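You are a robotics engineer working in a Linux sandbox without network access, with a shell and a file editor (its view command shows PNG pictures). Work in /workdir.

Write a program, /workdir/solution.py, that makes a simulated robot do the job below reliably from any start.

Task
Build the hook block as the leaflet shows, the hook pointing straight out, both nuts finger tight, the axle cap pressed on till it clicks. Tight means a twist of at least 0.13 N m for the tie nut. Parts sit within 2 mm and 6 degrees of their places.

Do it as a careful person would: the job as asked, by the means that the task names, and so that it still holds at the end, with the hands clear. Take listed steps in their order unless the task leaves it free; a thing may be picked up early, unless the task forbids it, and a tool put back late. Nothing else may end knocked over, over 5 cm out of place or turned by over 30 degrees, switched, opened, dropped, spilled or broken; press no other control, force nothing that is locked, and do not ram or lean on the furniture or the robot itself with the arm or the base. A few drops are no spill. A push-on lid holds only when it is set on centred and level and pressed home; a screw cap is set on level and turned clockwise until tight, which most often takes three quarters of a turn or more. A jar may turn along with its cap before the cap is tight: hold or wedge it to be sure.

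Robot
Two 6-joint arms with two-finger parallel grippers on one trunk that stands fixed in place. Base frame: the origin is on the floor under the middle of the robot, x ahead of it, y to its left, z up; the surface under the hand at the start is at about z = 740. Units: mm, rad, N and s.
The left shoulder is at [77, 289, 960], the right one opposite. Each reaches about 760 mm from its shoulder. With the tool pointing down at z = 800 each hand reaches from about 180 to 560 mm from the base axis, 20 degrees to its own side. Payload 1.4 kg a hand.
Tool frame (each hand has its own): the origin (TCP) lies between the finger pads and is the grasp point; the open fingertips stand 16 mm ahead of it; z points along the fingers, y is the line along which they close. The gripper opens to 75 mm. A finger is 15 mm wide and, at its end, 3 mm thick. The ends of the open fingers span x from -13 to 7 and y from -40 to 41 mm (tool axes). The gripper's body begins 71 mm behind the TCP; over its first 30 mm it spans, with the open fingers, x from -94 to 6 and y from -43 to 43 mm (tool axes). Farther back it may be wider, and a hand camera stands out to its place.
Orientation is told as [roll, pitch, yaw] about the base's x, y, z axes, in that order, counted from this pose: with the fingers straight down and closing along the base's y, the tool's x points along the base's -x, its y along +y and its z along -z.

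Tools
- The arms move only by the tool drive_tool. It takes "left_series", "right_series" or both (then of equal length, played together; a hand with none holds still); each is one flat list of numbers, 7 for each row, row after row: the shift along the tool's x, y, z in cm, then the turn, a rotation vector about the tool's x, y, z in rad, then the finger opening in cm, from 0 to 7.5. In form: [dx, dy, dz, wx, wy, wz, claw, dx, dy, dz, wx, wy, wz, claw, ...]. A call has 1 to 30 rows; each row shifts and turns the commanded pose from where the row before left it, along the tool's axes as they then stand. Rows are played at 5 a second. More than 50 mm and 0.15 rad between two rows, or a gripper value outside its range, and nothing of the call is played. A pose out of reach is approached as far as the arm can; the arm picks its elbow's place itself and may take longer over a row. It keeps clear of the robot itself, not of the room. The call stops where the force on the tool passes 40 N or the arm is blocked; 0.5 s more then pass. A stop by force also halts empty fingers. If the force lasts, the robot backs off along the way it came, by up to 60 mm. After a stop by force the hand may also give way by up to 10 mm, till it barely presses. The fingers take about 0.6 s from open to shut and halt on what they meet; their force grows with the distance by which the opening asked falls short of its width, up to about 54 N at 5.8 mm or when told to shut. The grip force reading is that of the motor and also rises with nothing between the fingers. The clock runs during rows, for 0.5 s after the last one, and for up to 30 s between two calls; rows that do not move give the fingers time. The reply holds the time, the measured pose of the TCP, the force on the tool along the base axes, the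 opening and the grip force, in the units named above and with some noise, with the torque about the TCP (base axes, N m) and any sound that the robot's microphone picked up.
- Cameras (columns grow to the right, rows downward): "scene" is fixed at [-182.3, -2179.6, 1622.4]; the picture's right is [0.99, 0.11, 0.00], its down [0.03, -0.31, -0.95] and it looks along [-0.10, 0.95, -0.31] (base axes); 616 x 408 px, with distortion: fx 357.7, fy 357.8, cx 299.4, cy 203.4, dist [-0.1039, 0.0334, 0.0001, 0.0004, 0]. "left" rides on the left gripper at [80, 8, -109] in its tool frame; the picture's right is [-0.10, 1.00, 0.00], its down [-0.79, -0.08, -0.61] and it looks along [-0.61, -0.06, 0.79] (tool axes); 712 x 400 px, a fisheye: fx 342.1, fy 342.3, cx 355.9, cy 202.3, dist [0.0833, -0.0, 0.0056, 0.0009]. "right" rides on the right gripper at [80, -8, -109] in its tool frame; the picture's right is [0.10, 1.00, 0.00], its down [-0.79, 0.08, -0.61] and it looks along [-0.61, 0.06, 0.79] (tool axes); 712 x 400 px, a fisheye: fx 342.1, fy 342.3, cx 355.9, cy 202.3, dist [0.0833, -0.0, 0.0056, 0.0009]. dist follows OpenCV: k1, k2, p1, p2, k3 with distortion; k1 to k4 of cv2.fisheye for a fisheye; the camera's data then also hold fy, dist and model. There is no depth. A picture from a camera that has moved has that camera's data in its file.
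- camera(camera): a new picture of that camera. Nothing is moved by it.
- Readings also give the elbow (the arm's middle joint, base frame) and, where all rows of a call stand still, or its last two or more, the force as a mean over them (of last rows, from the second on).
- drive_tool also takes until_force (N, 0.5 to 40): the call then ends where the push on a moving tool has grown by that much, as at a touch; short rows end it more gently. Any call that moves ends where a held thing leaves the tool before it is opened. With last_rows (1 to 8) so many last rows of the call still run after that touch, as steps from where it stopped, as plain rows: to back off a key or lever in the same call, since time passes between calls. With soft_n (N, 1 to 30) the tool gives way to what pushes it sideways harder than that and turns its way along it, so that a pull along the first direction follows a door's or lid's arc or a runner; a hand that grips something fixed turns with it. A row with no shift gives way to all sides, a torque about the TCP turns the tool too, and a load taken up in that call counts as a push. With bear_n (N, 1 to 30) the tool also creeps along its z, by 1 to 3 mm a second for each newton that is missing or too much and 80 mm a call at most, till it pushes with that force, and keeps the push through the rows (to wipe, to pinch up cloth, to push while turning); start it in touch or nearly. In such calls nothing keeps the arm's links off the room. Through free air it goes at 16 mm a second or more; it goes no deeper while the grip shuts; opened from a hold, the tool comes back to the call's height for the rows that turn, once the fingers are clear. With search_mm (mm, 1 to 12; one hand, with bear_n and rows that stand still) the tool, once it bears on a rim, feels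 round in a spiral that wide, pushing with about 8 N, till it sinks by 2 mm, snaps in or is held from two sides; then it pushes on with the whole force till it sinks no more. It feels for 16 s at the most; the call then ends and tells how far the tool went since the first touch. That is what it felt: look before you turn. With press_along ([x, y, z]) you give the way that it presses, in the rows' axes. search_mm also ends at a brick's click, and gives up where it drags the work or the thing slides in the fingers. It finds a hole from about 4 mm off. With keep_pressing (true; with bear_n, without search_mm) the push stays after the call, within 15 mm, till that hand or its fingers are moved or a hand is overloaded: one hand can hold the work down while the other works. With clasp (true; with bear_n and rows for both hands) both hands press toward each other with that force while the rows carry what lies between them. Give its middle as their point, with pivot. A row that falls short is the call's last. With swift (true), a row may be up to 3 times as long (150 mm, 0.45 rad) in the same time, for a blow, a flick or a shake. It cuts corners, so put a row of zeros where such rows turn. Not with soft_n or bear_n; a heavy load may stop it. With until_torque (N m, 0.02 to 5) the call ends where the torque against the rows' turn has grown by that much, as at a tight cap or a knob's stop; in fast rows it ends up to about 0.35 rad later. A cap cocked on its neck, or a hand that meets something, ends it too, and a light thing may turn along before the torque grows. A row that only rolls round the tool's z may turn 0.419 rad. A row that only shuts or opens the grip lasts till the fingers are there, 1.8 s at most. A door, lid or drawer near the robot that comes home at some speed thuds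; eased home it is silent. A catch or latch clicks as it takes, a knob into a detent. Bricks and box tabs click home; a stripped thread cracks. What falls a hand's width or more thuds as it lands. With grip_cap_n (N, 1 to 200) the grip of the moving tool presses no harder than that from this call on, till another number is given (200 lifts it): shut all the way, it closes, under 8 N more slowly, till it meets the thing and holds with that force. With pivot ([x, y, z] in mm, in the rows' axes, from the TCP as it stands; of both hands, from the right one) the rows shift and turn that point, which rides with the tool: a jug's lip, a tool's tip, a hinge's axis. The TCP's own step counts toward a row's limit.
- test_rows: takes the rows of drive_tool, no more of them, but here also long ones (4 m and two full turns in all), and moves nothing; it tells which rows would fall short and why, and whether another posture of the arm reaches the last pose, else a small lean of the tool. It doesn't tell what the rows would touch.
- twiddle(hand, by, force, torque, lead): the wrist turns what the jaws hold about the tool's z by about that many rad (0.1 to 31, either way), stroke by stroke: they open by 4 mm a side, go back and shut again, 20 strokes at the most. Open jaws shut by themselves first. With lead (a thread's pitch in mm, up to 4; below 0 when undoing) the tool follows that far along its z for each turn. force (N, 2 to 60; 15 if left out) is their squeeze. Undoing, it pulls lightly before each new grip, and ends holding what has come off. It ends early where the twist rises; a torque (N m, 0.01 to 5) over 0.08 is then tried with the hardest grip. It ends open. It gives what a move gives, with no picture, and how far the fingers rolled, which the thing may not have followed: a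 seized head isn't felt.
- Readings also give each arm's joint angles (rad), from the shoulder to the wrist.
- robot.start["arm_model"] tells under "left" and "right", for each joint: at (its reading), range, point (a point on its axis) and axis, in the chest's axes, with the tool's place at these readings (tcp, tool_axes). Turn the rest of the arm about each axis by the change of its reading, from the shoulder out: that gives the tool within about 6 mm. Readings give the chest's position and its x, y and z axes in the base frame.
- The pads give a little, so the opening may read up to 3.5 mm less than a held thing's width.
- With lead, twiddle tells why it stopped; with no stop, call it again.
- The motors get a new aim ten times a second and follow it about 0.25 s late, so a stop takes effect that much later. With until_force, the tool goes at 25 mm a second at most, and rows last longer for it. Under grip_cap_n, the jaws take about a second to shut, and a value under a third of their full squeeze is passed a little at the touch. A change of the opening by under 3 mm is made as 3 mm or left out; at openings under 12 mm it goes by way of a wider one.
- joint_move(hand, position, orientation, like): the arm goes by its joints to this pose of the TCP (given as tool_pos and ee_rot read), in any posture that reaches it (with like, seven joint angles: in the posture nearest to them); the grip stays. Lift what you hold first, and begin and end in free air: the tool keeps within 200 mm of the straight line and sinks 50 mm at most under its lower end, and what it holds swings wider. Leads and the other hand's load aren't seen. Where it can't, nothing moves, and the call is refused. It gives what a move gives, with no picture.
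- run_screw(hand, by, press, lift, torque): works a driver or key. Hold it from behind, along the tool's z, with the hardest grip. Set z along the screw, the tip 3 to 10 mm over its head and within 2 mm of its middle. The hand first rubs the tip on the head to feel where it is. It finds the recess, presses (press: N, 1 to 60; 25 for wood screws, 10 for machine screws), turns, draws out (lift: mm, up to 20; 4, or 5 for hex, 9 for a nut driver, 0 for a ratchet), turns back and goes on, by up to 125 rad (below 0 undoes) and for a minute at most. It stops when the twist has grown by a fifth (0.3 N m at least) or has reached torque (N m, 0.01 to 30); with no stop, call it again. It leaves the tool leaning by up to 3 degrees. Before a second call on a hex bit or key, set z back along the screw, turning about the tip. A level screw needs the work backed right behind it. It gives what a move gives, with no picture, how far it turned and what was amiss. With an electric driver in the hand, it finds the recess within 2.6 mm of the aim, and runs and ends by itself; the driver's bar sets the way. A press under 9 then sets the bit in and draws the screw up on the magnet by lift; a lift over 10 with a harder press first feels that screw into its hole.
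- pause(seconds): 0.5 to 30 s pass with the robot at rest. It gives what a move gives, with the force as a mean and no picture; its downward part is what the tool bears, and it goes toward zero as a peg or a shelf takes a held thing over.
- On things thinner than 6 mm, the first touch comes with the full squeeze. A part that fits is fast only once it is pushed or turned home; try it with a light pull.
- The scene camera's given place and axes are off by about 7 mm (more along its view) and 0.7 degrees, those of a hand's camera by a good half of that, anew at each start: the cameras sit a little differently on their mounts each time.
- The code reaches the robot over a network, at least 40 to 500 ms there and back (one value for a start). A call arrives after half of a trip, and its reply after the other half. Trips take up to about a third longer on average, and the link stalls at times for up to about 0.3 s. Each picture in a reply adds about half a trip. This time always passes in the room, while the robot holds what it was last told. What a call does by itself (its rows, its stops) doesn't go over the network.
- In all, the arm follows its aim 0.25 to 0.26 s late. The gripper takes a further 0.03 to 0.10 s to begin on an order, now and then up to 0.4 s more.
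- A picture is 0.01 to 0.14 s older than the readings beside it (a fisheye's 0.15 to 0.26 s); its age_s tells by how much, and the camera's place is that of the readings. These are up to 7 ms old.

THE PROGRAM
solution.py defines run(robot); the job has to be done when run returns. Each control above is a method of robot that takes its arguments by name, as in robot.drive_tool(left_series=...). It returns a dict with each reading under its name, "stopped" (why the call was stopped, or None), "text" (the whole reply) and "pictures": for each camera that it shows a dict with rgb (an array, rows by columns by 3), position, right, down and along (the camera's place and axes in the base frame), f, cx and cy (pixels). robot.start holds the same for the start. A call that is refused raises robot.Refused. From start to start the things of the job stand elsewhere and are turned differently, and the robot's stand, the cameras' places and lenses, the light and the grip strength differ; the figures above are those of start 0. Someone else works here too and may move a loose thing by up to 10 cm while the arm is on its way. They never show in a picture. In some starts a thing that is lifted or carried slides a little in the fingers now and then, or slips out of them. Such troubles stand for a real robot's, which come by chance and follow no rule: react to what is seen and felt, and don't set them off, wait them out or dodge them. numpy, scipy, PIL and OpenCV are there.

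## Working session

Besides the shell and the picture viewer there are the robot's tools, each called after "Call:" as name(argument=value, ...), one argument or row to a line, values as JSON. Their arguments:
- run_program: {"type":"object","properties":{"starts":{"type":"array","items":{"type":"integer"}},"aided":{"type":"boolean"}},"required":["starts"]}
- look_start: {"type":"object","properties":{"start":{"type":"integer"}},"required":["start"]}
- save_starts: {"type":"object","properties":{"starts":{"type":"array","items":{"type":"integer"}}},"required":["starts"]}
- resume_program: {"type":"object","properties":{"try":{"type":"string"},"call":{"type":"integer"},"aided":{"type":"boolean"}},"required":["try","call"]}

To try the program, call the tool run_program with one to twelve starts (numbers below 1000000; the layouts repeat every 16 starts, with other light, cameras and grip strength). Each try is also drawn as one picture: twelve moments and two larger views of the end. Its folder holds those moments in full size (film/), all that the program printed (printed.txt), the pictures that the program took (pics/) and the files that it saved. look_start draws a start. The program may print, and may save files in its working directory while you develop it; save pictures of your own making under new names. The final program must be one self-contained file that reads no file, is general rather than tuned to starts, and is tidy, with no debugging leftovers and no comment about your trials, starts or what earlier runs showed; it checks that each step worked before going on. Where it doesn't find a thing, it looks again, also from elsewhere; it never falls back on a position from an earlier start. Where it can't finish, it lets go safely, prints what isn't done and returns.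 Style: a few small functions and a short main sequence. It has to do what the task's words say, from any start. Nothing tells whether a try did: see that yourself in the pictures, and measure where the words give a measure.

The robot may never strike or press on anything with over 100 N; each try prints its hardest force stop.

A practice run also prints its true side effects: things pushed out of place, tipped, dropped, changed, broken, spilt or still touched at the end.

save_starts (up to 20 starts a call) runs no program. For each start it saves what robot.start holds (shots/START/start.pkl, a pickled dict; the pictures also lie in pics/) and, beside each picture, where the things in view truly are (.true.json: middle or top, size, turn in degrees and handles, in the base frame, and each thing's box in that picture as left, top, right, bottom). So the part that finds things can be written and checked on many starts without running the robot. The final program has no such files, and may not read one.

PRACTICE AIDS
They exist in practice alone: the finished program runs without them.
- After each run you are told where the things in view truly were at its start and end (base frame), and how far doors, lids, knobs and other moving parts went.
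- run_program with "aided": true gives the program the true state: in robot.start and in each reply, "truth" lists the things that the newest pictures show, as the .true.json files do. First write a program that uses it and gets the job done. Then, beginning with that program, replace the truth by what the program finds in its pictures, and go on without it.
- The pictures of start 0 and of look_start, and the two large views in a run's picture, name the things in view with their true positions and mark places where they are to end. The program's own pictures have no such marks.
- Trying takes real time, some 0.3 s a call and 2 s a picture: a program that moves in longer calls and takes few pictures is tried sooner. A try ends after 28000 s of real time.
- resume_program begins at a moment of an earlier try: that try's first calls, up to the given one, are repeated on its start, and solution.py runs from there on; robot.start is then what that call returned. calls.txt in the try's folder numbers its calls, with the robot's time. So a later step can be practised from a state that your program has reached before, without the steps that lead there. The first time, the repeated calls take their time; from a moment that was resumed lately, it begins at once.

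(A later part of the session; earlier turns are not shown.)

```bash
cd /workdir; cat src/a_*.py src/b_*.py src/c_*.py
```

```text
"""Builds the hook block on its jig, guided by the two hand cameras.

All places are in the jig's frame, in mm: the origin is on the table under the middle of the
studded cheek, z is up and the hook is to point along -y. Poses are 4 x 4 matrices.
"""
import dataclasses
import functools
import itertools

import cv2
import numpy as np
from numpy.linalg import inv, norm
from scipy.ndimage import gaussian_filter1d
from scipy.spatial.transform import Rotation


class Trouble(Exception):
    """A step did not work."""


# ---------------------------------------------------------------- poses

def pose(shift=(0, 0, 0), turn=(0, 0, 0)):
    T = np.eye(4)
    T[:3, 3] = shift
    T[:3, :3] = turn if np.ndim(turn) == 2 else cv2.Rodrigues(np.array(turn, float))[0]
    return T


def spin(yaw):
    return pose(turn=(0, 0, yaw))


def carry(T, points):
    return np.asarray(points) @ T[:3, :3].T + T[:3, 3]


def rotvec(T):
    return Rotation.from_matrix(T[:3, :3]).as_rotvec()


def nudged(T, step):
    """T turned about its own origin by step[:3] and shifted by step[3:], in the outer axes."""
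    return pose(T[:3, 3] + step[3:], pose(turn=step[:3])[:3, :3] @ T[:3, :3])


def gap(A, B):
    """The step that nudges A to B."""
    return np.r_[rotvec(B @ inv(A)), B[:3, 3] - A[:3, 3]]


def raised(T, height):
    return pose((0, 0, height)) @ T


def unit(v):
    return v / (norm(v, axis=-1, keepdims=True) + 1e-12)


def spread(tilt, yaw, level, height):
    """The covariance of a step, from its deviations in rad and mm."""
    return np.diag(np.square([tilt, tilt, yaw, level, level, height]))


def fuse(link, doubt, step, told, before=None):
    """A Kalman update from a fit that made this step under that doubt: the state's step and its covariance."""
    before = link if before is None else before
    return link @ np.linalg.solve(doubt, step), before - link @ told @ inv(np.eye(6) + doubt @ told) @ link.T


def distance_to(solid, points):
    """Signed distance from a solid: (pose of its foot, half width, half length, corner radius, height)."""
    T, half_x, half_y, corner, height = solid
    p = carry(inv(T), points)
    x, y = abs(p[..., 0]) - half_x + corner, abs(p[..., 1]) - half_y + corner
    side = np.hypot(x.clip(0), y.clip(0)) + np.maximum(x, y).clip(None, 0) - corner
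    end = abs(p[..., 2] - height / 2) - height / 2
    return np.hypot(side.clip(0), end.clip(0)) + np.maximum(side, end).clip(None, 0)


def post(x, y, z, radius, height):
    return pose((x, y, z)), radius, radius, radius, height


# ---------------------------------------------------------------- outlines
# An outline has a row for each edge point: its place, the edge's direction (the inside lies to
# its left in a picture) and the colour step from outside to inside (zeros: any step).

ANY, DARK, LIGHT = (0, 0, 0), (-1, 0, 0), (1, 0, 0)
HOOK_HOLE, AXLE, STUDS = -69.0, 24.0, (-30.0, 78.0)
CHEEK_TOP, AXLE_TOP, STUD_TOP = 16.0, 74.0, 83.0


def edge_points(places, directions, cue):
    return np.hstack([places, np.broadcast_to(directions, places.shape), np.broadcast_to(cue, places.shape)])


def line(a, b, cue=ANY, step=3):
    a, b = np.array(a, float), np.array(b, float)
    count = max(2, round(norm(b - a) / step))
    return edge_points(a + np.outer((np.arange(count) + .5) / count, b - a), unit(b - a), cue)


def circle(x, y, z, radius, cue=ANY, count=32):
    angle = np.arange(count) * 2 * np.pi / count
    c, s = np.cos(angle), np.sin(angle)
    return edge_points(np.c_[x + radius * c, y + radius * s, z + 0 * c], np.c_[-s, c, 0 * c], cue)


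def rectangle(half_x, half_y, corner, z, cue, step=6):
    x, y = half_x - corner, half_y - corner
    return np.vstack([line((s * half_x, -s * y, z), (s * half_x, s * y, z), cue, step) for s in (1, -1)]
                     + [line((s * x, s * half_y, z), (-s * x, s * half_y, z), cue, step / 2) for s in (1, -1)])


def facing(outline, eye):
    """Which points of a level outline lie on the side towards the eye."""
    return ((eye[:2] - outline[:, :2]) * outline[:, [4, 3]] * (1, -1)).sum(1) > 0


def flanks(x, y, low, high, radius, eye, cue=ANY):
    """The two sides of an upright cylinder."""
    away = np.array([x, y, 0]) - eye * (1, 1, 0)
    if norm(away) < 2 * radius:
        return np.empty((0, 9))
    sine = radius / norm(away)
    right, back = np.cross(unit(away), (0, 0, radius)) * np.sqrt(1 - sine ** 2), unit(away) * radius * sine
    foot, head = (x, y, low) - back, (x, y, high) - back
    return np.vstack([line(foot + right, head + right, cue), line(head - right, foot - right, cue)])


def slab(half_x, half_y, corner, z, near_z, cue, eye):
    """The edges of a plate. Those towards the eye show a little lower than the others."""
    outline = rectangle(half_x, half_y, corner, z, cue)
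    outline[facing(outline, eye), 2] = near_z
    return outline


def jig_outline(eye):
    parts = [slab(55.15, 118, 4, 6.8, 1.3, DARK, eye), slab(27.1, 94, 13, 15.5, 14.8, LIGHT, eye),
             circle(0, HOOK_HOLE, 15.4, 7.05, DARK, 16)]
    parts += [circle(x, y, 11.9, 6.7, LIGHT, 12) for x in (-44, 44) for y in (-107, 107)]
    for y, radius, top in (STUDS[0], 5.9, STUD_TOP), (STUDS[1], 5.9, STUD_TOP), (AXLE, 7.9, AXLE_TOP):
        parts += [flanks(0, y, CHEEK_TOP + 8, top - 3, radius, eye), circle(0, y, top + .2, radius - 1.25, ANY, 16)]
    return np.vstack(parts)


JIG_SOLIDS = [(pose(), 55, 118, 3, 8), (pose((0, 0, 8)), 27, 94, 12, 8), post(0, AXLE, 16, 8, AXLE_TOP - 16),
              *(post(0, y, 16, 6, STUD_TOP - 16) for y in STUDS),
              *(post(x, y, 8, 7.5, 5) for x in (-44, 44) for y in (-107, 107))]


def finger_outline(opening):
    """Both fingers as the hand's camera sees them, in the tool's frame."""
    corners = np.array([(-35.8, .55, -24), (-23.3, .55, -4), (-7.15, .55, 16), (4.3, .55, 16), (4.3, 3.4, 16),
                        (6.5, 6.9, -14.3), (6.5, 14.2, -32), (6.5, 20, -46)]) + (0, opening / 2, 0)
    return np.vstack([line(a, b, DARK, 1.5) for side in (corners[::-1], corners * (1, -1, 1))
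                      for a, b in zip(side, side[1:])])


def finger_slices():
    """Points that span one finger, from its inner face outwards, and the gripper's body behind it."""
    levels = [(16, -7.2, 3.4), (-4, -23.3, 5.7), (-14, -29.6, 6.9), (-32, -41, 14.2), (-46, -80, 21), (-56, -90, 27)]
    return np.array([[(x, y, z) for x in (back, 6.5) for y in (0, thick)] for z, back, thick in levels])


# ---------------------------------------------------------------- pictures

CELL = 2
GROUND = np.stack([*np.mgrid[-210:340:CELL, -600:600:CELL], np.full((275, 600), 8.)], -1)


# Colours are tested on a picture's tint: its colour divided by that of the table's wood.

def grey(red, green, blue):
    return blue > 1.22 * red


def white(red, green, blue):
    return (blue > 1.22 * red) & (red > .8)


def dark(red, green, blue):
    return red < .55


def charcoal(red, green, blue):
    return (blue > 1.22 * red) & (red < .65)


def bronze(red, green, blue):
    return blue < .8 * red


def yellow(red, green, blue):
    return (blue < .68 * green) & (green > .8) & (red < 1.35 * green)


def scarlet(red, green, blue):
    return (red > 1.45 * green) & (blue > .8 * green)


def bare(red, green, blue):
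    return (abs(blue - red) < .2 * red) & (red > .55)


class View:
    """A hand camera's picture, with the camera's pose."""

    def __init__(self, picture, T):
        self.T, self.lens = T, np.array(picture['dist'])
        self.focal = np.array([picture['f'], picture['fy']])
        self.middle = np.array([picture['cx'], picture['cy']])
        rgb = picture['rgb'].astype(np.float32)
        red, green, blue = rgb[::4, ::4].reshape(-1, 3).T
        woody = (red > 1.08 * green) & (green > 1.15 * blue) & (blue > .35 * red) & (red > 70)
        self.wood = np.median(np.c_[red, green, blue][woody], axis=0) if woody.sum() > 200 else np.float32([170, 135, 90])
        self.rgb = rgb * np.float32(170 / self.wood[0])
        self.tint = cv2.GaussianBlur(rgb / self.wood, (0, 0), .8) + .02
        self.free = np.ones(rgb.shape[:2], np.uint8)

    def project(self, points):
        p = carry(inv(self.T), points)
        r = np.hypot(p[..., :1], p[..., 1:2]) + 1e-9
        angle = np.arctan2(r, p[..., 2:])
        return self.middle + self.focal * p[..., :2] / r * angle * np.polyval([*self.lens[::-1], 1], angle ** 2)

    def on_level(self, pixels, z):
        """Where the rays through these pixels meet the level z."""
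        flat = (np.asarray(pixels, float) - self.middle) / self.focal
        angle = r = norm(flat, axis=-1, keepdims=True) + 1e-9
        for _ in range(10):
            angle = r / np.polyval([*self.lens[::-1], 1], angle ** 2)
        rays = np.concatenate([flat / r * np.sin(angle), np.cos(angle)], -1) @ self.T[:3, :3].T
        return self.T[:3, 3] + rays * (self.T[2, 3] - z) / np.maximum(-rays[..., 2:], 1e-3)

    def hide(self, points):
        """Rules out the pixels that a convex body with these corners covers."""
        cv2.fillConvexPoly(self.free, cv2.convexHull(self.project(points).round().astype(np.int32)), 0)

    def contours(self, colour, closing=3):
        mask = cv2.morphologyEx(colour(*self.tint.transpose(2, 0, 1)) * self.free, cv2.MORPH_CLOSE,
                                np.ones((closing, closing), np.uint8))
        return cv2.findContours(mask, cv2.RETR_EXTERNAL, cv2.CHAIN_APPROX_NONE)[0]

    def ground(self):
        return self.project(GROUND)

    def spots(self, colour, least, most):
        """The pixels in the middle of the patches of a colour whose half width in mm is between these bounds."""
        mask = np.zeros_like(self.free)
        for contour in self.contours(colour, 5):
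            small = np.ptp(self.on_level(contour[:, 0], 8), axis=0).max() < 2.5 * most + 20
            cv2.drawContours(mask, [cv2.convexHull(contour) if small else contour], 0, 1, -1)
        depth = CELL * cv2.distanceTransform(self.sample(mask, self.ground), cv2.DIST_L2, 5)
        count, labels = cv2.connectedComponents(np.uint8(depth > least))
        cores = [labels == k for k in range(1, count)]
        return [self.project(GROUND[core].mean(0)) for core in cores if depth[core].max() < most]

    @staticmethod
    def sample(image, pixels):
        return cv2.remap(image, np.atleast_3d(pixels.astype(np.float32)).reshape(len(pixels), -1, 2), None,
                         cv2.INTER_LINEAR).reshape(pixels.shape[:-1] + image.shape[2:])

    def shows(self, points, solids=()):
        """Which points are in the picture, and hidden neither by the hand nor by one of the solids."""
        seen = self.sample(self.free, self.project(points)) > 0
        sight = points[:, None] + unit(self.T[:3, 3] - points)[:, None] * np.arange(0, 130, 3.)[:, None]
        for solid in solids:
            if distance_to(solid, sight[:, ::10]).min() < 20:
                distance = distance_to(solid, sight)
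                seen &= (distance.min(1) > 1.5) | (abs(distance[:, 0]) < 1.5) & (distance.min(1) > -2)
        return seen

    def normals(self, T, outline):
        pixels = self.project(carry(T, outline[:, :3]))
        along = unit(self.project(carry(T, outline[:, :3] + .1 * outline[:, 3:6])) - pixels)
        return pixels, along[:, ::-1] * (1, -1)

    def steps(self, pixels, inward, cue, reach):
        """How strong an edge there is at each half pixel along the normals."""
        offsets = np.arange(-reach - 2, reach + 2.1, .5)
        profile = self.sample(self.rgb, pixels[:, None] + offsets[:, None] * inward[:, None])
        slope = 2 * gaussian_filter1d(profile, 1.4, axis=1, order=1)
        return offsets, np.where(cue.any(1)[:, None], (slope * cue[:, None]).sum(2), norm(slope, axis=2) / 1.5)

    def edges(self, T, outline, reach):
        """The edge nearest to each point of the outline: its pixel, normal and weight."""
        pixels, inward = self.normals(T, outline)
        offsets, strength = self.steps(pixels, inward, outline[:, 6:], reach)
        left, middle, right = strength[:, 2:-4], strength[:, 3:-3], strength[:, 4:-2]
        peaks = np.where((middle >= left) & (middle > right), middle.clip(0), 0)
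        best = np.arange(len(pixels)), (np.sqrt(peaks) * np.exp(-.5 * (offsets[3:-3] / reach) ** 2)).argmax(1)
        fine = (left - right)[best] / np.minimum((left - 2 * middle + right)[best], -1e-6) / 4
        found = pixels + (offsets[3:-3][best[1]] + fine.clip(-.5, .5))[:, None] * inward
        return found, inward, ((peaks[best] - 2) / 8).clip(0, 1)

    def slide(self, T, outline, reach):
        """The pose shifted across the line of sight to where the outline matches best."""
        pixels, inward = self.normals(T, outline)
        grid = np.arange(-reach, reach + .1, 1 if reach < 12 else 2)
        shifts = np.stack(np.meshgrid(grid, grid), -1).reshape(-1, 2)
        places = pixels[:, None] + shifts
        slope = (self.sample(self.rgb, places + inward[:, None]) - self.sample(self.rgb, places - inward[:, None])) / 2
        cue = outline[:, None, 6:]
        strength = np.where(cue.any(2), (slope * cue).sum(2), norm(slope, axis=2) / 1.5)
        match = np.tanh(strength.clip(0) / 15).mean(0) * (1 - .1 * (shifts ** 2).sum(1) / reach ** 2)
        middle = carry(T, outline[:, :3].mean(0))
        return pose(self.on_level(self.project(middle) + shifts[match.argmax()], middle[2]) - middle) @ T

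    def fit(self, shape, guess, doubt, solids=(), search=0, start=None, reaches=(4, 3, 2, 1.5, 1.5)):
        """Fits a shape's pose. Returns it, the share of its edges that match, and what the picture tells of it."""
        T = guess if start is None else start
        outline = shape(carry(inv(T), self.T[:3, 3]))
        outline = outline[self.shows(carry(T, outline[:, :3]), solids)]
        if len(outline) < 12:
            return guess, 0., np.zeros((6, 6))
        if search:
            return self.fit(shape, guess, doubt, solids, 0, self.slide(T, outline, search), reaches)
        trust = inv(doubt)
        for reach in reaches:
            found, inward, weight = self.edges(T, outline, reach)
            for _ in range(2):
                trials = np.array([carry(nudged(T, step), outline[:, :3]) for step in np.eye(7, 6, -1) * 1e-4])
                miss = ((self.project(trials) - found) * inward).sum(2)
                slope, miss = (miss[1:] - miss[0]) * 1e4, miss[0]
                weighted = slope * weight / (1 + (3 * miss / reach) ** 2) / reach ** 2
                told = weighted @ slope.T
                T = nudged(T, -np.linalg.solve(told + trust, weighted @ miss + trust @ gap(guess, T)))
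        return T, (weight * np.exp(-miss ** 2)).sum() / (len(miss) + 4), told
```

```bash
cd /workdir; cat src/d_*.py src/e_*.py src/f_*.py
```

```text
# ---------------------------------------------------------------- arms

DOWN = pose(turn=np.diag([-1., 1, -1]))
JOINTS = [0, 1, 3, 4, 5, 6]
TIP = 16.0
OPEN = 75.0
TRAVEL_HEIGHT = 155.0


class Arm:
    """An arm and its camera. Its readings are off; a Kalman filter learns by how much from views of the jig.

    The filter's state: a step of the base (6), a step of the flange (6), the joints' offsets (6),
    their give under weight (6) and their play at the moment (6).
    """
    PLAY = .004
    DOUBT = np.diag(np.square([.008, .008, .08, 40, 40, 5] + [.006] * 3 + [1] * 3 + [.02, .03, .04, .06, .04, .06]
                              + [0, .02, .02, .02, .02, 0] + [PLAY] * 6))

    def __init__(self, robot, side):
        self.robot, self.side, self.sign = robot, side, 1 if side == 'left' else -1
        model, chest = robot.start['arm_model'][side], np.array(robot.start['chest position'])
        self.zero, self.range = np.array(model['at'])[JOINTS], np.array(model['range'])[JOINTS] + (.1, -.1)
        self.axes, self.points = unit(np.array(model['axis'])[JOINTS]), np.array(model['point'])[JOINTS] + chest
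        self.flange = pose(model['tcp'] + chest, Rotation.from_matrix(np.transpose(model['tool_axes'])).as_matrix())
        self.mount = pose((80, 8 * self.sign, -109),
                          Rotation.from_euler('xyz', [-37.7, 0, 90 + 5.6 * self.sign], degrees=True).as_matrix())
        self.base = pose((0, 0, -740))
        self.state, self.doubt = np.zeros(30), self.DOUBT
        self.opening, self.failed = OPEN, []
        self.held = self.taken = np.eye(4)
        self.take(robot.start)
        self.q_seen = self.q

    def take(self, reply):
        """Keeps the readings of a reply."""
        self.reply = reply
        turn = Rotation.from_euler('xyz', reply[self.side + '_ee_rot']).as_matrix()
        self.reading = pose(reply[self.side + '_tool_pos'], turn) @ DOWN
        self.q = np.array(reply[self.side + '_joint angles'])[JOINTS]
        self.width = reply[self.side + '_gripper_width']

    def chain(self, q):
        """The tool's pose as it would be read at these joint angles, and how it moves with each joint."""
        turns = Rotation.from_rotvec(((q - self.zero)[..., None] * self.axes).reshape(-1, 3)).as_matrix()
        links = np.tile(np.eye(4), q.shape + (1, 1))
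        links[..., :3, :3] = turns.reshape(q.shape + (3, 3))
        links[..., :3, 3] = self.points - np.einsum('...jab,jb->...ja', links[..., :3, :3], self.points)
        for j in range(1, 6):
            links[..., j, :, :] = links[..., j - 1, :, :] @ links[..., j, :, :]
        T = links[..., 5, :, :] @ self.flange
        axes = np.einsum('...jab,jb->...ja', links[..., :3, :3], self.axes)
        points = np.einsum('...jab,jb->...ja', links[..., :3, :3], self.points) + links[..., :3, 3]
        return T, np.concatenate([axes, np.cross(axes, T[..., None, :3, 3] - points)], -1)

    def true_pose(self, q, state=None):
        s = self.state if state is None else state
        T, motion = self.chain(q)
        weight = T[..., None, :3, :3] @ (-40, 0, -110)
        lever = (motion[..., 3:] + np.cross(motion[..., :3], weight))[..., 2] / 400
        fading = np.exp(-norm(q - self.q_seen, axis=-1, keepdims=True))
        true = self.chain(q + s[12:18] + s[18:24] * lever + s[24:] * fading)[0]
        return nudged(self.base, s[:6]) @ true @ pose(s[9:12], s[6:9])

    def tool(self, q=None, reading=None):
        """Where the tool truly is."""
        q, reading = (self.q, self.reading) if q is None else (q, reading)
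        return self.true_pose(q) @ inv(self.chain(q)[0]) @ reading

    def solve(self, goals):
        """Joint angles for each of these tool poses, and whether they reach it."""
        goals = np.asarray(goals)
        away = carry(inv(self.base), goals[..., :3, 3]) - self.points[0]
        q = np.arctan2(away[..., 1:2], away[..., :1]) * (1, 0, 0, 0, 0, 0) + (0, .6, 1.5, 1, 1.57, 0)
        scale = np.repeat([1, 1 / 200], 3)
        for _ in range(25):
            T = self.true_pose(q)
            turns = Rotation.from_matrix((goals @ inv(T))[..., :3, :3].reshape(-1, 3, 3)).as_rotvec()
            miss = np.concatenate([turns.reshape(away.shape), (goals - T)[..., :3, 3]], -1)
            if abs(miss * scale).max() < 1e-4:
                break
            motion = self.chain(q)[1] * scale
            miss = (miss.reshape(-1, 3) @ self.base[:3, :3]).reshape(q.shape) * scale
            step = np.linalg.solve(motion @ motion.swapaxes(-1, -2) + 1e-3 * np.eye(6), motion @ miss[..., None])[..., 0]
            q = np.clip(q + step / np.maximum(1, 2 * abs(step).max(-1, keepdims=True)), *self.range.T)
        return q, norm(self.true_pose(q) - goals, axis=(-1, -2)) < .3

    def learn(self, view, q, solids):
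        """Fits the jig in a view taken at q; corrects the view and the filter. Returns how well it matched."""
        fading = np.r_[np.ones(24), np.full(6, np.exp(-norm(q - self.q_seen) - .05))]
        self.state, self.q_seen = self.state * fading, q
        self.doubt = self.doubt * np.outer(fading, fading) + np.diag((1 - fading ** 2) * self.PLAY ** 2)
        before = self.true_pose(q)
        effect = np.array([gap(np.eye(4), before @ inv(self.true_pose(q, self.state + step)))
                           for step in np.eye(30) * 1e-5]).T * 1e5
        doubt = effect @ self.doubt @ effect.T + spread(3e-4, 3e-4, .1, .1)
        search = int(np.clip(4 * np.sqrt(doubt[3, 3] + doubt[4, 4]), 8, 40))
        reaches = (12, 8, 6, 4, 3, 2, 1.5, 1.5) if search > 15 else (5, 4, 3, 2, 1.5, 1.5)
        T, match, told = view.fit(jig_outline, np.eye(4), doubt, solids, search, reaches=reaches)
        if match > .35:
            step, self.doubt = fuse(self.doubt @ effect.T, doubt, gap(np.eye(4), T), told, self.doubt)
            self.state = self.state + step
            view.T = inv(T) @ view.T
        return match

    def find_fingers(self, pictures):
        """Learns from the fingers' outlines where the camera sits on the hand."""
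        shifts = []
        for picture in pictures:
            view = View(picture, DOWN @ self.mount)
            fits = [view.fit(lambda eye: finger_outline(OPEN), DOWN, spread(.004, .004, 6, 6), search=30,
                             start=raised(DOWN, z), reaches=(6, 4, 3, 2, 1.5)) for z in (-10, -3, 3, 10)]
            shifts.append(max(fits, key=lambda fit: fit[1])[:2])
        shifts = [gap(DOWN, T) for T, match in shifts if match > .9 * max(match for _, match in shifts)]
        self.mount = inv(nudged(DOWN, np.mean(shifts, axis=0))) @ DOWN @ self.mount

    def view(self, picture, tool, width):
        """A picture as a view, with the hand's own pixels marked."""
        view = View(picture, tool @ self.mount)
        slices = finger_slices() + (0, width / 2, 0)
        pieces = [np.vstack(pair) * (1, side, 1) for pair in zip(slices, slices[1:]) for side in (1, -1)]
        pieces.append([(x, y, z) for x in (-90, 7) for y in (-50, 0, 50) for z in (-60, -75)])
        for piece in pieces:
            view.hide(carry(tool, piece))
        view.free = cv2.erode(view.free, np.ones((7, 7), np.uint8), borderValue=0)
        return view

    def drive(self, goals, pace=32, rest=2, **options):
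        """Drives through these poses, given as they would be read. Returns why it stopped early, if it did."""
        rows, at = [], self.reading
        for goal in goals:
            shift, turn = (inv(at) @ goal)[:3, 3], rotvec(inv(at) @ goal)
            count = int(max(norm(shift), norm(turn) * 280) / pace) + 1
            rows += [[*(shift @ pose(turn=turn * k / count)[:3, :3] / count / 10), *(turn / count)] for k in range(count)]
            at = goal
        rows += [[0] * 6] * rest
        for first in range(0, len(rows), 30):
            series = [float(value) for row in rows[first:first + 30] for value in (*row, self.opening / 10)]
            self.take(self.robot.drive_tool(**{self.side + '_series': series}, **options))
            if self.reply['stopped']:
                break
        return self.reply['stopped']

    def as_read(self, T):
        return self.chain(self.solve(T)[0])[0]

    def go(self, T, within=.6):
        """Goes to a true pose. Each approach ends downwards, so the joints' friction acts as in a further descent."""
        goal = self.as_read(T)
        for _ in range(4):
            self.drive([raised(goal, 6), goal], 10)
            if norm(gap(self.reading, goal) * (100, 100, 100, 1, 1, .5)) < within:
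                break

    def shift(self, by, pace=8, **options):
        """Shifts the tool from where it was last sent."""
        return self.drive([self.as_read(pose(by) @ self.tool())], pace, **options)

    def stir(self, radius, depth):
        """Goes down in small circles, so that a chamfer finds its hole before the push grows."""
        share = np.linspace(0, 1, 29)[1:]
        angle, wide = share * 8 * np.pi, radius * np.minimum(1, 7 * np.minimum(share, 1 - share))
        return self.drive([pose(by) @ self.reading for by in zip(wide * np.cos(angle), wide * np.sin(angle), -depth * share)])

    def jaws(self, opening, force=None):
        self.opening = opening
        self.drive([], rest=7 if force else 3, **({'grip_cap_n': force} if force else {}))

    def press(self, force, rest=6, **options):
        """Creeps straight down till it bears on something with this force."""
        return self.drive([], rest=rest, bear_n=force, press_along=(-self.tool()[2, :3]).tolist(), **options)

    def holds(self, kind):
        return -5 < self.width - kind.width < 4

    def load(self):
        """The pose of the part in the fingers."""
        return self.tool() @ self.held

    def heading(self, place):
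        """The direction from the shoulder to a place."""
        x, y = place[:2] - carry(self.base, self.points[0])[:2]
        return np.arctan2(y, x)

    def drawn_in(self, T, elbow=.85):
        """A pose drawn in towards the shoulder as far as the arm needs, and the joint angles for it."""
        outward = spin(self.heading(T[:3, 3]))[:3, 0]
        poses = [pose(-far * outward) @ T for far in range(0, 200, 10)]
        q, reached = self.solve(poses)
        first = (reached & (q[:, 2] > elbow)).argmax()
        return poses[first], q[first]

    def travel(self, T):
        """Goes to a true pose by way of the travelling height."""
        goal = self.as_read(T)
        first, last = (self.drawn_in(raised(end, max(0, TRAVEL_HEIGHT - end[2, 3])), .3)[1] for end in (self.tool(), T))
        way = self.chain(np.linspace(first, last, int(abs(last - first).max() / .3) + 2))[0]
        way[:, 2, 3] = np.linspace(way[0, 2, 3], way[-1, 2, 3], len(way))
        if self.drive([*way, goal]):
            raise Trouble('the arm was stopped on its way')

    def snap(self):
        """A picture, with the readings that belong to it."""
        return self.robot.camera(camera=self.side)['pictures'][self.side], self.q, self.reading

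    def look(self):
        return self.view(self.snap()[0], self.tool(), self.width)

    def park(self):
        self.travel(self.base @ pose((220, 470 * self.sign, 960)) @ DOWN)


# ---------------------------------------------------------------- the jig and the arms' calibration

def hand_pose(x, y, z, yaw=0., tilt=0.):
    """A tool pose. With no yaw the fingers close along y; a tilt points them ahead."""
    return pose((x, y, z)) @ spin(yaw) @ pose(turn=(0, -tilt, 0)) @ DOWN


def long_axis(points):
    """The middle, heading, length and width of the level box round some points."""
    middle, sides, angle = cv2.minAreaRect(np.float32(points[:, :2]))
    return middle, np.radians(angle) - (sides[0] > sides[1]) * np.pi / 2, max(sides), min(sides)


def spot_jig(view):
    """The jig's most likely pose in a view that is not yet calibrated, and how well it matches."""
    best = np.eye(4), 0.
    for contour in view.contours(yellow, 13):
        middle, heading, length, width = long_axis(view.on_level(contour[:, 0], CHEEK_TOP))
        for flip in (0, np.pi) if 150 < length < 230 and 30 < width < 90 else ():
            fit = view.fit(jig_outline, pose((*middle, 0)) @ spin(heading + flip), spread(.06, .06, 15, 12),
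                           search=16, reaches=(10, 8, 6, 4, 3, 2, 1.5))
            best = max(best, fit[:2], key=lambda fit: fit[1])
    return best


def tour(arm, lift=0, yaw=0):
    """Takes the camera over the arm's side of the table, halting at each view point."""
    arm.opening = OPEN
    for x, y, tilt in (220, 420, 0), (230, 110, 0), (350, -20, 0), (470, 70, .3), (480, 370, .3), (360, 400, 0):
        arm.travel(arm.drawn_in(arm.base @ hand_pose(x, y * arm.sign, 950 + lift, yaw, tilt))[0])
        yield


def calibrate(arm):
    """Looks over the arm's side of the table, finds the jig and calibrates the arm on it. Returns the views."""
    shots = [arm.snap() for _ in tour(arm)]
    arm.find_fingers([picture for picture, _, _ in shots])
    spots = [spot_jig(arm.view(picture, arm.tool(q, reading), OPEN)) for picture, q, reading in shots]
    order = np.argsort([-match for _, match in spots])
    jig, match = spots[order[0]]
    if match < .5:
        raise Trouble('the jig was not found')
    arm.base = inv(pose(jig[:3, 3] * (1, 1, 0)) @ spin(rotvec(jig)[2])) @ arm.base
    for picture, q, reading in (shots[k] for k in order):
        arm.learn(arm.view(picture, arm.tool(q, reading), OPEN), q, JIG_SOLIDS)
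    for yaw, tilt in (-1.4, 0), (0, .35), (1.4, 0):
        stand = hand_pose(0, 0, 170, arm.heading(np.zeros(2)) + yaw, tilt) @ pose((25 + 100 * tilt, 0, 0))
        arm.travel(arm.drawn_in(stand)[0])
        shots.append(arm.snap())
        arm.learn(arm.view(shots[-1][0], arm.tool(), OPEN), arm.q, JIG_SOLIDS)
    arm.doubt = arm.DOUBT / 4
    for picture, q, reading in (shots[k] for k in (7, 6, 8, *order)):
        arm.learn(arm.view(picture, arm.tool(q, reading), OPEN), q, JIG_SOLIDS)
    return [arm.view(picture, arm.tool(q, reading), OPEN) for picture, q, reading in shots]


# ---------------------------------------------------------------- parts
# A part's frame has its origin at the lowest point of its axis, as it sits in the block.

HOOK = np.array([(0, -22, 6), (0, -32, 6), (-.5, -42, 6), (-4.5, -52, 6), (-11, -60, 6.8), (-16, -66, 7.2),
                 (-18.2, -73, 7.2), (-16, -82, 7.2), (-9, -88.5, 7), (0, -90.6, 6.8), (9.5, -88.5, 6.3),
                 (16.5, -82, 5.6), (19.7, -74, 4.8), (19.5, -66, 4)])
CHEEK_HOLES = (HOOK_HOLE, 7.05), (STUDS[0], 6.5), (AXLE, 8.5), (STUDS[1], 6.5)


def ring_outline(eye, radius, bore, height, cue):
    top, bottom = (circle(0, 0, z, radius, cue, int(20 + 1.2 * radius)) for z in (height - .5, .5))
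    top[facing(top, eye), 6:] = ANY
    sides = flanks(0, 0, 1, height - 1, radius, eye, cue)
    hole = circle(0, 0, height - .3, bore, DARK if cue == ANY else ANY, 28)
    return np.vstack([top, bottom[facing(bottom, eye)], sides, hole[:28 * bool(bore)]])


def washer_outline(eye):
    rim, hole = circle(0, 0, 2.7, 19, (0, 0, 1), 48), circle(0, 0, 2.7, 8.4, (0, 0, -1), 24)
    rim[facing(rim, eye), 2] = 2
    hole[~facing(hole, eye), 2] = 1.5
    return np.vstack([rim, hole])


def sheave_outline(eye):
    top, bottom = (circle(0, 0, z, 41.8, DARK, 72) for z in (15.5, .5))
    return np.vstack([top[~facing(top, eye)], bottom[facing(bottom, eye)], circle(0, 0, 15.7, 12.5, ANY, 32),
                      circle(0, 0, 16, 20, ANY, 24), circle(0, 0, 16, 33.8, ANY, 32)])


def nut_outline(eye):
    corners = circle(0, 0, 11.5, 10.9, count=6)[:, :3]
    top = [line(a, b, ANY, 2) for a, b in zip(corners, np.roll(corners, -1, 0))]
    return np.vstack([*top, circle(0, 0, 11.7, 6.3, DARK, 24)])


def crosshead_outline(eye):
    middle, half = np.array([0, 0, 28]), np.array([14.9, 20.8, 20.4])
    normals = np.vstack([np.eye(3), -np.eye(3)])
    lit = normals @ (eye - middle) > abs(normals) @ half
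    parts = []
    for first, second in itertools.combinations(range(6), 2):
        centre, along = middle + (normals[first] + normals[second]) * half, np.cross(*normals[[first, second]]) * half
        if along.any() and (lit[first] or lit[second]):
            parts.append(line(centre - along * .9, centre + along * .9))
    parts += [circle(0, 0, z, 6.6, LIGHT, 24) for z, seen in ((55, lit[2]), (1, lit[5])) if seen]
    hook = np.vstack([np.linspace(a, b, 3, False) for a, b in zip(HOOK[1:], HOOK[2:])])
    spine = np.c_[hook[:, :2], np.full(len(hook), 28)]
    along = unit(np.gradient(spine, axis=0))
    aside = unit(np.cross(along, eye - spine)) * hook[:, 2:]
    return np.vstack(parts + [edge_points(spine + side * aside, side * along, (1, -1.5, 0)) for side in (1, -1)])


def cheek_outline(eye):
    return np.vstack([slab(27, 94, 13, 7.5, 1, (0, 0, -1), eye),
                      *(circle(0, y, 7.6, radius, DARK, 24) for y, radius in CHEEK_HOLES)])


def ring(radius, z):
    return circle(0, 0, z, radius, count=12)[:, :3]


def grip(z, tilt=0., x=0., y=0., yaw=0.):
    """The tool's pose on a part, with the lowest spot of the fingertips at this place."""
    lowest = -1.4 + 5.4 * np.clip(tilt / .3, -1, 1)
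    return hand_pose(x, y, z, yaw, tilt) @ pose((-lowest, 0, -TIP))


def lying(height, turn=(0, 0, 0), anchor=(0, 0, 0)):
    """How a part lies: turned so, with a point of it at this height."""
    return pose((0, 0, height), turn) @ pose(-np.array(anchor))


TILTS = (0, .2, .4, .6, .75, -.25)
ROUND = np.array([spin(k * np.pi / 12) for k in range(24)])


@dataclasses.dataclass(eq=False)
class Kind:
    """A kind of part."""
    name: str
    count: int
    bodies: list      # its solids
    outline: object
    spot: tuple       # the colour and the bounds on the half width of its patch, and the point in the middle of that
    marks: list       # colours, with the points that show them
    ways: list        # the ways it lies, before a turn about the upright
    grips: list
    width: float      # the fingers' opening on it
    force: float
    alike: np.ndarray  # the turns that leave it the same
    wobble: float = .004  # by how much it may lean otherwise than those ways
    spare: float = 14.    # how much wider than the part the fingers open
    holds: np.ndarray = None  # the poses, relative to its own, at which it can be taken

    def __post_init__(self):
        self.grips = np.array(self.grips)
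        self.holds = self.alike if self.holds is None else self.holds

    def solids(self, T):
        return [(T @ body[0], *body[1:]) for body in self.bodies]

    def doubt(self):
        """How far a first guess at its pose may be off."""
        return spread(self.wobble, .2, 6, .3 + 15 * self.wobble)


WASHER = Kind('washer', 3, [post(0, 0, 0, 19, 3)], washer_outline, (white, 11, 26, (0, 0, 3)),
              [(white, ring(11.5, 3)), (white, ring(16.5, 3)), (lambda *tint: ~white(*tint), ring(24, 3))],
              [lying(0), lying(16), lying(5, (.25, 0, 0)), lying(10, (.55, 0, 0))],
              [grip(z, tilt) for z in (0, -4) for tilt in TILTS], 38, 50, ROUND, .15)
BUSH = Kind('bush', 2, [post(0, 0, 0, 12, 16)], functools.partial(ring_outline, radius=11.8, bore=8.45, height=16, cue=ANY),
            (bronze, 7, 22, (0, 0, 8)), [(bronze, ring(10, 16)), (bronze, ring(9, 7))], [lying(0)],
            [grip(3, tilt) for tilt in TILTS], 24, 40, ROUND)
SHEAVE = Kind('sheave', 2, [post(0, 0, 0, 42, 16)], sheave_outline, (grey, 35, 56, (0, 0, 12)),
              [(grey, ring(37, 16)), (grey, ring(24, 16))], [lying(0)],
              [grip(9, tilt, -4 * np.clip(tilt / .3, -1, 1), y) for y in (25, -25) for tilt in (0, .2, .4, .55, -.2)], 32.5, 60, ROUND, spare=9)
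SPACER = Kind('spacer', 2, [post(0, 0, 0, 10, 42)], functools.partial(ring_outline, radius=9.9, bore=6.4, height=42, cue=ANY),
              (grey, 6, 19, (0, 0, 42)), [(grey, ring(8.3, 42)), (dark, ring(2, 42))], [lying(0)],
              [grip(22, tilt) for tilt in TILTS], 20, 40, ROUND)
CROSSHEAD = Kind('crosshead', 1, [(pose((0, 0, 7.5)), 15, 21, 1, 41), post(0, 0, 0, 7, 56),
                                  (pose((0, -36, 22)), 6, 15, 1, 12), post(0, -73, 21, 25, 14)],
                 crosshead_outline, (scarlet, 13, 36, (0, -68, 28)),
                 [(scarlet, np.c_[HOOK[4:, :2], [28] * 10]), (dark, ring(12, 17) * (1, 1.4, 1)), (dark, ring(12, 39) * (1, 1.4, 1))],
                 [lying(height, Rotation.from_euler('yx', (roll, dip)).as_matrix(), (0, 0, 28)) for height, roll, dip in
                  ((28.6, 0, .25), (36.5, 0, 0), (28.6, np.pi, .25), (18, 1.57, -.15), (18, -1.57, -.15))],
                 [grip(26, tilt, y=-7, yaw=yaw) for yaw in (np.pi / 2, -np.pi / 2) for tilt in (0, .2, .4, -.25)],
                 30, 60, ROUND[:1], .15)
CHEEK = Kind('drilled cheek', 1, [(pose(), 27, 94, 12, 8)], cheek_outline, (yellow, 18, 40, (0, 0, 8)),
             [(yellow, rectangle(20, 84, 8, 8, ANY, 20)[:, :3]), (dark, np.array([(0, y, 8) for y, _ in CHEEK_HOLES]))],
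             [lying(0), lying(16)],
             [grip(0, tilt, yaw=yaw) for yaw in (np.pi / 2, -np.pi / 2) for tilt in (0, .2, .4)], 54, 60, ROUND[:1],
             holds=np.array([pose((0, 0, -27 * abs(roll)), (0, roll, 0)) for roll in (0, .15, -.15, .3, -.3)]))
NUT = Kind('nut', 2, [post(0, 0, 0, 11, 12)], nut_outline, (grey, 6, 17, (0, 0, 12)), [(grey, ring(8, 12))], [lying(0)],
           [grip(2, tilt) for tilt in TILTS], 19, 25, ROUND[::4])
CAP = Kind('axle cap', 1, [post(0, 0, 0, 13, 13)], functools.partial(ring_outline, radius=12.8, bore=0, height=12.5, cue=DARK),
           (charcoal, 8, 21, (0, 0, 12)), [(charcoal, ring(9, 13)), (charcoal, ring(3, 13))], [lying(0)],
           [grip(2, tilt) for tilt in TILTS], 26, 25, ROUND)
KINDS = WASHER, BUSH, SHEAVE, SPACER, CROSSHEAD, CHEEK, NUT, CAP


@dataclasses.dataclass(eq=False)
class Part:
    """A part that has been seen: where it is, how well it matched and in which view."""
    kind: Kind
    T: np.ndarray
    score: float = 0.
    view: View = None

    def solids(self):
        return self.kind.solids(self.T)

    def middle(self):
        return carry(self.T, self.kind.spot[3])

    def same_as(self, other):
        return self.kind is other.kind and norm(self.middle() - other.middle()) < .6 * self.kind.width + 4
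```

```bash
cd /workdir; cat src/g_*.py src/h_*.py src/i_*.py
```

```text
# ---------------------------------------------------------------- finding things

def colour_match(view, kind, poses, solids=()):
    """For each pose, the share of the kind's marks in sight that show their colour."""
    hits = count = 0
    for colour, points in kind.marks:
        points = points @ poses[:, :3, :3].swapaxes(1, 2) + poses[:, None, :3, 3]
        seen = view.shows(points.reshape(-1, 3), solids).reshape(len(poses), -1)
        hits += (colour(*view.sample(view.tint, view.project(points)).transpose(2, 0, 1)) * seen).mean(1)
        count += seen.mean(1)
    return hits / (count + .05 * len(kind.marks))


def match(view, kind, guess, doubt, solids=(), search=5):
    """A part of this kind fitted to a view."""
    T, edges, _ = view.fit(kind.outline, guess, doubt, solids, search)
    return Part(kind, T, edges * colour_match(view, kind, T[None], solids)[0], view)


def sightings(view, kind, solids):
    """What in a view might be a part of this kind."""
    colour, least, most, middle = kind.spot
    for pixel in view.spots(colour, least, most):
        tries = []
        for way in kind.ways:
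            poses = ROUND[:24 // len(kind.alike) if way[2, 2] == 1 else 24] @ way
            centres = poses[:, :3, :3] @ middle + poses[:, :3, 3]
            place = view.on_level(pixel, centres[0, 2])
            poses[:, :3, 3] += place - centres
            shares = colour_match(view, kind, poses)
            if shares.max() > .4 and view.shows(place[None], solids)[0]:
                tries += [match(view, kind, poses[k], kind.doubt(), solids) for k in np.argsort(-shares)[:2]]
        yield from sorted(tries, key=lambda part: -part.score)[:2]


def agreed(part, views, solids):
    """A sighting refined in the views that have it nearest. Its score is how well the best three match."""
    views = [view for view in views if view.shows(part.middle()[None], solids)[0]]
    T, doubt, scores = part.T, part.kind.doubt(), []
    for view in sorted(views, key=lambda view: (view is not part.view, norm(view.T[:3, 3] - part.middle())))[:5]:
        wider = doubt + spread(.01, .01, (norm(view.T[:3, 3] - part.middle()) / 220) ** 2, 1)
        fitted, edges, told = view.fit(part.kind.outline, T, wider, solids, 6)
        scores.append(edges * colour_match(view, part.kind, fitted[None], solids)[0])
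        if scores[-1] > .3:
            step, doubt = fuse(doubt, wider, gap(T, fitted), told)
            T = nudged(T, step)
    best = sorted(scores)[-3:]
    return Part(part.kind, T, sum(best) / (len(best) + .2), part.view)


def find_parts(views, solids, kinds=KINDS):
    """The parts that the views show, the surest first."""
    seen = [part for view in views for kind in kinds for part in sightings(view, kind, solids) if part.score > .3]
    tried = []
    for part in sorted(seen, key=lambda part: -part.score):
        if sum(other.same_as(part) for other in tried) < 3:
            tried.append(agreed(part, views, solids))
    found = []
    for part in sorted(tried, key=lambda part: -part.score):
        thick = [solid for other in found if WASHER not in (other.kind, part.kind) for solid in other.solids()]
        if part.score > .33 and not any(map(part.same_as, found)) and part.view.shows(part.middle()[None], thick)[0]:
            found.append(part)
    return found


def gone(part, views, solids):
    """Whether the views show a part's place, and none of them shows the part there."""
    points = carry(part.T, np.vstack([points for _, points in part.kind.marks]))
    scores = [match(view, part.kind, part.T, part.kind.doubt(), solids).score for view in views
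              if norm(view.T[:3, 3] - part.middle()) < 400 and view.shows(points, solids).mean() > .7]
    return bool(scores) and max(scores) < .25


def ground_share(views, colour):
    """For each cell of the ground, the share of the views that show it in this colour."""
    free = np.array([view.sample(view.free, view.ground) for view in views])
    hits = np.array([colour(*view.sample(view.tint, view.ground).transpose(2, 0, 1)) for view in views])
    return (hits * free).sum(0) / (free.sum(0) + .1)


def patches(cells, least):
    """The connected patches among some cells that are more than so wide, as points."""
    cells = cv2.morphologyEx(np.uint8(cells), cv2.MORPH_OPEN, np.ones((least // CELL,) * 2, np.uint8))
    count, labels = cv2.connectedComponents(cells)
    return [GROUND[labels == k] for k in range(1, count)]


def find_leaflet(views):
    """The standing leaflet as a solid, found from the line on which its front meets the table."""
    for points in patches((ground_share(views, grey) > .5) & (ground_share(views, white) > .3), 12):
        ys = np.unique(points[:, 1])
        foot = np.array([(points[points[:, 1] == y, 0].min(), y) for y in ys])
        dx, dy, x, y = cv2.fitLine(np.float32(foot), cv2.DIST_L1, 0, .01, .01)[:, 0]
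        ends = ys[abs(foot[:, 0] - x - (ys - y) * dx / dy) < 10]
        if len(ends) * CELL > 250:
            front = pose((x + (ends.mean() - y) * dx / dy, ends.mean(), 0)) @ spin(-np.arctan(dx / dy))
            return [(front @ pose(turn=(0, .35, 0)) @ pose((60, 0, 0)), 60, max(np.ptp(ends) / 2, 210), 0, 282)]
    return []


def find_rests(views, solids):
    """The low rests on the table as solids."""
    cells = (ground_share(views, charcoal) > .3) & (ground_share(views, bare) < .15)
    for solid in solids:
        cells &= distance_to(solid, GROUND) > 3
    boxes = [long_axis(points) for points in patches(cells, 14)]
    return [(pose((*middle, 0)) @ spin(heading), width / 2, length / 2, 2, 16)
            for middle, heading, length, width in boxes if 55 < length < 240 and 25 < width < 90]


# ---------------------------------------------------------------- planning

TABLE = (pose((0, 0, -50)), 2000, 2000, 0, 50)
HOVER = 55.0
RELAY = 6.0
WRIST = (-44, 0, -200, 1)


def hand_points(openings):
    """Points on the underside of the hand, with the fingers at these openings."""
    slices = finger_slices()
    layers = [a + (b - a) * share for a, b in zip(slices, slices[1:]) for share in (0, .25, .5, .75)]
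    finger = np.vstack([np.linspace(layer[k], layer[k + 2], int((layer[2, 0] - layer[0, 0]) / 10) + 2)
                        for layer in layers for k in (0, 1)])
    body = itertools.product(range(-94, 7, 10), range(-45, 46, 10), [-58])
    back = itertools.product([-94], (-45, 0, 45), (-100, -170, -230))
    camera = itertools.product((60, 73, 86, 100), range(-26, 27, 13), (-95, -140))
    return np.vstack([(finger + (0, opening / 2, 0)) * (1, side, 1) for opening in openings for side in (1, -1)]
                     + [*body, *back, *camera])


def crowding(tools, openings, solids):
    """A cost for how near the hand is to the solids at each tool pose; endless where it would hit one."""
    points = hand_points(openings) @ tools[:, :3, :3].swapaxes(1, 2) + tools[:, None, :3, 3] + (0, 0, 3)
    cost = np.zeros(len(tools))
    for solid in solids:
        near = distance_to(solid, tools[:, :3, 3]) < 150
        room = distance_to(solid, points[near]).min(1)
        cost[near] += np.where(room < 1.5, np.inf, 2 * np.exp(-room / 4))
    return cost


def strain(arm, tools):
    """A cost for how awkward each tool pose, and one above it, is for the arm; endless out of reach."""
    q, reached = arm.solve([tools, raised(tools, 40)])
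    spare = np.minimum(q - arm.range[:, 0], arm.range[:, 1] - q)
    cost = (np.exp(-spare / .1).sum(-1) + np.exp((.9 - q[..., 2]) / .2) + np.exp((q[..., 2] - 2.5) / .07)).mean(0)
    cost += np.exp((265 - (inv(arm.base) @ tools @ WRIST)[:, 0]) / 15)
    cost += sum(10 * np.exp(-norm(q[0] - bad, axis=1) / .4) for bad in arm.failed)
    return np.where(reached.all(0), cost + 5 * (1 + tools[:, 2, 2]) + 5 * abs(tools[:, 2, 1]), np.inf)


def rate(arm, kind, poses, solids):
    """The cost of holding a part at each of these poses with each of its grips."""
    tools = (poses[..., None, :, :] @ kind.grips).reshape(-1, 4, 4)
    near = norm(tools[:, :3, 3] - carry(arm.base, arm.points[1]), axis=1) < 800
    cost = np.where(near & (tools[:, 2, 2] < -.2), 0., np.inf)
    openings = kind.width - 2, kind.width + kind.spare
    for measure in (lambda some: strain(arm, some), lambda some: crowding(some, openings, [TABLE, *solids])):
        possible = np.isfinite(cost)
        if possible.any():
            cost[possible] += measure(tools[possible])
    return cost.reshape(poses.shape[:-2] + (-1,))


@dataclasses.dataclass
class Seat:
    """A part's place in the block, and the height at which it enters its shaft or hole."""
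    kind: Kind
    y: float
    z: float
    mouth: float

    def pose(self):
        return pose((0, self.y, self.z))

    def releases(self):
        """The poses at which the part can be let go, and a cost for how far it then slides."""
        heights = np.unique(np.maximum(self.mouth - np.array([7, 15, 28, 42, 70]), self.z))
        poses = np.concatenate([raised(self.pose(), z - self.z) @ self.kind.alike for z in heights])
        return poses, (poses[:, 2, 3] - self.z) / 25


@dataclasses.dataclass
class Move:
    """An arm takes a part, with its tool at part.T @ reach, and carries it by a grip to a goal."""
    cost: float
    arm: Arm
    part: Part
    reach: np.ndarray
    grip: np.ndarray
    goal: np.ndarray
    seats: bool


def free_places(kind, solids, middle):
    """Places on the table where a part can be set down, the nearest to a point first, each with its like poses."""
    grid = np.mgrid[-160:180:30, -330:340:30, 0:1].reshape(3, -1).T
    grid = grid[norm(grid[:, :2] - middle[:2], axis=1).argsort()]
    turns = ROUND[:24 // len(kind.alike):2] @ kind.ways[0]
    poses = (np.array([pose(place) for place in grid])[:, None] @ turns).reshape(-1, 4, 4)
    points = np.vstack([carry(T, rectangle(x, y, 0, 0, ANY, 12)[:, :3]) for T, x, y, _, _ in kind.bodies])
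    points = (points @ poses[:, :3, :3].swapaxes(1, 2) + poses[:, None, :3, 3]) * (1, 1, 0)
    room = np.min([distance_to(solid, points + (0, 0, solid[0][2, 3])).min(1) for solid in solids], axis=0)
    return poses[room > 15][:160 // len(kind.alike) + 6, None] @ kind.alike


def plan(bench, seat):
    """The best next move towards filling a seat: straight there, or to a free place for a better grip."""
    kind, moves = seat.kind, []
    goals, slides = seat.releases()
    puts = {arm: rate(arm, kind, goals, bench.solids(kind)) + slides[:, None] for arm in bench.arms}
    takes = {(arm, part): rate(arm, kind, part.T @ kind.holds, bench.solids(part)) + bench.awkward(arm, part)
             for arm in bench.arms for part in bench.loose if part.kind is kind}

    def consider(arm, part, goals, costs, seats):
        total = takes[arm, part].min(0) + costs
        goal, grip = np.unravel_index(total.argmin(), total.shape)
        reach = kind.holds[takes[arm, part][:, grip].argmin()] @ kind.grips[grip]
        moves.append(Move(total.min(), arm, part, reach, kind.grips[grip], goals[goal], seats))

    for arm, part in takes:
        consider(arm, part, goals, puts[arm], True)
    if min(move.cost for move in moves) > RELAY + 4:
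        solids = bench.solids()
        places = free_places(kind, solids, carry(bench.arms[0].base, (340, 0, 0)))
        rates = {arm: rate(arm, kind, places, solids) for arm in bench.arms}
        onward = RELAY + np.min([(rates[arm].min(1) + puts[arm].min(0)).min(1) for arm in bench.arms], axis=0)
        for arm, part in takes:
            costs = (rates[arm] + onward[:, None, None]).reshape(-1, len(kind.grips))
            consider(arm, part, places.reshape(-1, 4, 4), costs, False)
    return min(moves, key=lambda move: move.cost)


# ---------------------------------------------------------------- the bench

class Bench:
    """The two arms and what is known of the things on the table."""

    def __init__(self, robot):
        self.arms = [Arm(robot, 'right'), Arm(robot, 'left')]
        self.busy = self.arms[1]
        self.fixtures, self.built, self.loose = [], [], []

    def survey(self):
        views = [view for arm in self.arms for view in calibrate(self.use(arm))]
        self.fixtures = find_leaflet(views)
        self.notice(views)
        self.fixtures += find_rests(views, self.solids())

    def use(self, arm):
        """Moves the other arm out of the way."""
        if self.busy is not arm:
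            self.busy.park()
            self.busy = arm
        return arm

    def block(self):
        return JIG_SOLIDS + [solid for part in self.built for solid in part.solids()]

    def solids(self, without=None):
        """Everything on the table, but for a part or a kind of parts."""
        others = [part for part in self.loose if without not in (part, part.kind)]
        return self.block() + self.fixtures + [solid for part in others for solid in part.solids()]

    def awkward(self, arm, part):
        """A cost for taking this part now: washers that lie on things go first."""
        raised_washers = [other for other in self.loose if other.kind is WASHER and other.T[2, 3] > 3]
        if part.kind is WASHER:
            cost = 3 * (len(raised_washers) > 0) * (part not in raised_washers)
        else:
            cost = sum(20 * (distance_to(part.solids()[0], other.T[:3, 3]) < 19) for other in raised_washers)
        return cost + .3 * (arm is not self.busy)

    def notice(self, views, kinds=KINDS):
        """Brings the list of loose parts up to date with some views."""
        solids = self.block() + self.fixtures[:1]
        found = [part for part in find_parts(views, solids, kinds) if not any(map(part.same_as, self.built))]
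        kept = [part for part in self.loose if not any(map(part.same_as, found)) and not gone(part, views, solids)]
        ranked = sorted(found + kept, key=lambda part: -part.score)
        left = {kind: kind.count - sum(part.kind is kind for part in self.built) for kind in KINDS}
        self.loose = [part for kind in KINDS for part in [part for part in ranked if part.kind is kind][:left[kind]]]

    def search(self, kind):
        """Looks over the table, from ever new places, until a part of this kind is known."""
        for lift, yaw in (0, 0), (-60, .9), (-60, -.9):
            for arm in sorted(self.arms, key=lambda arm: arm is not self.busy):
                if any(part.kind is kind for part in self.loose):
                    return
                self.notice([self.use(arm).look() for _ in tour(self.use(arm), lift, yaw)])
        if not any(part.kind is kind for part in self.loose):
            raise Trouble(f'no {kind.name} was found')
```

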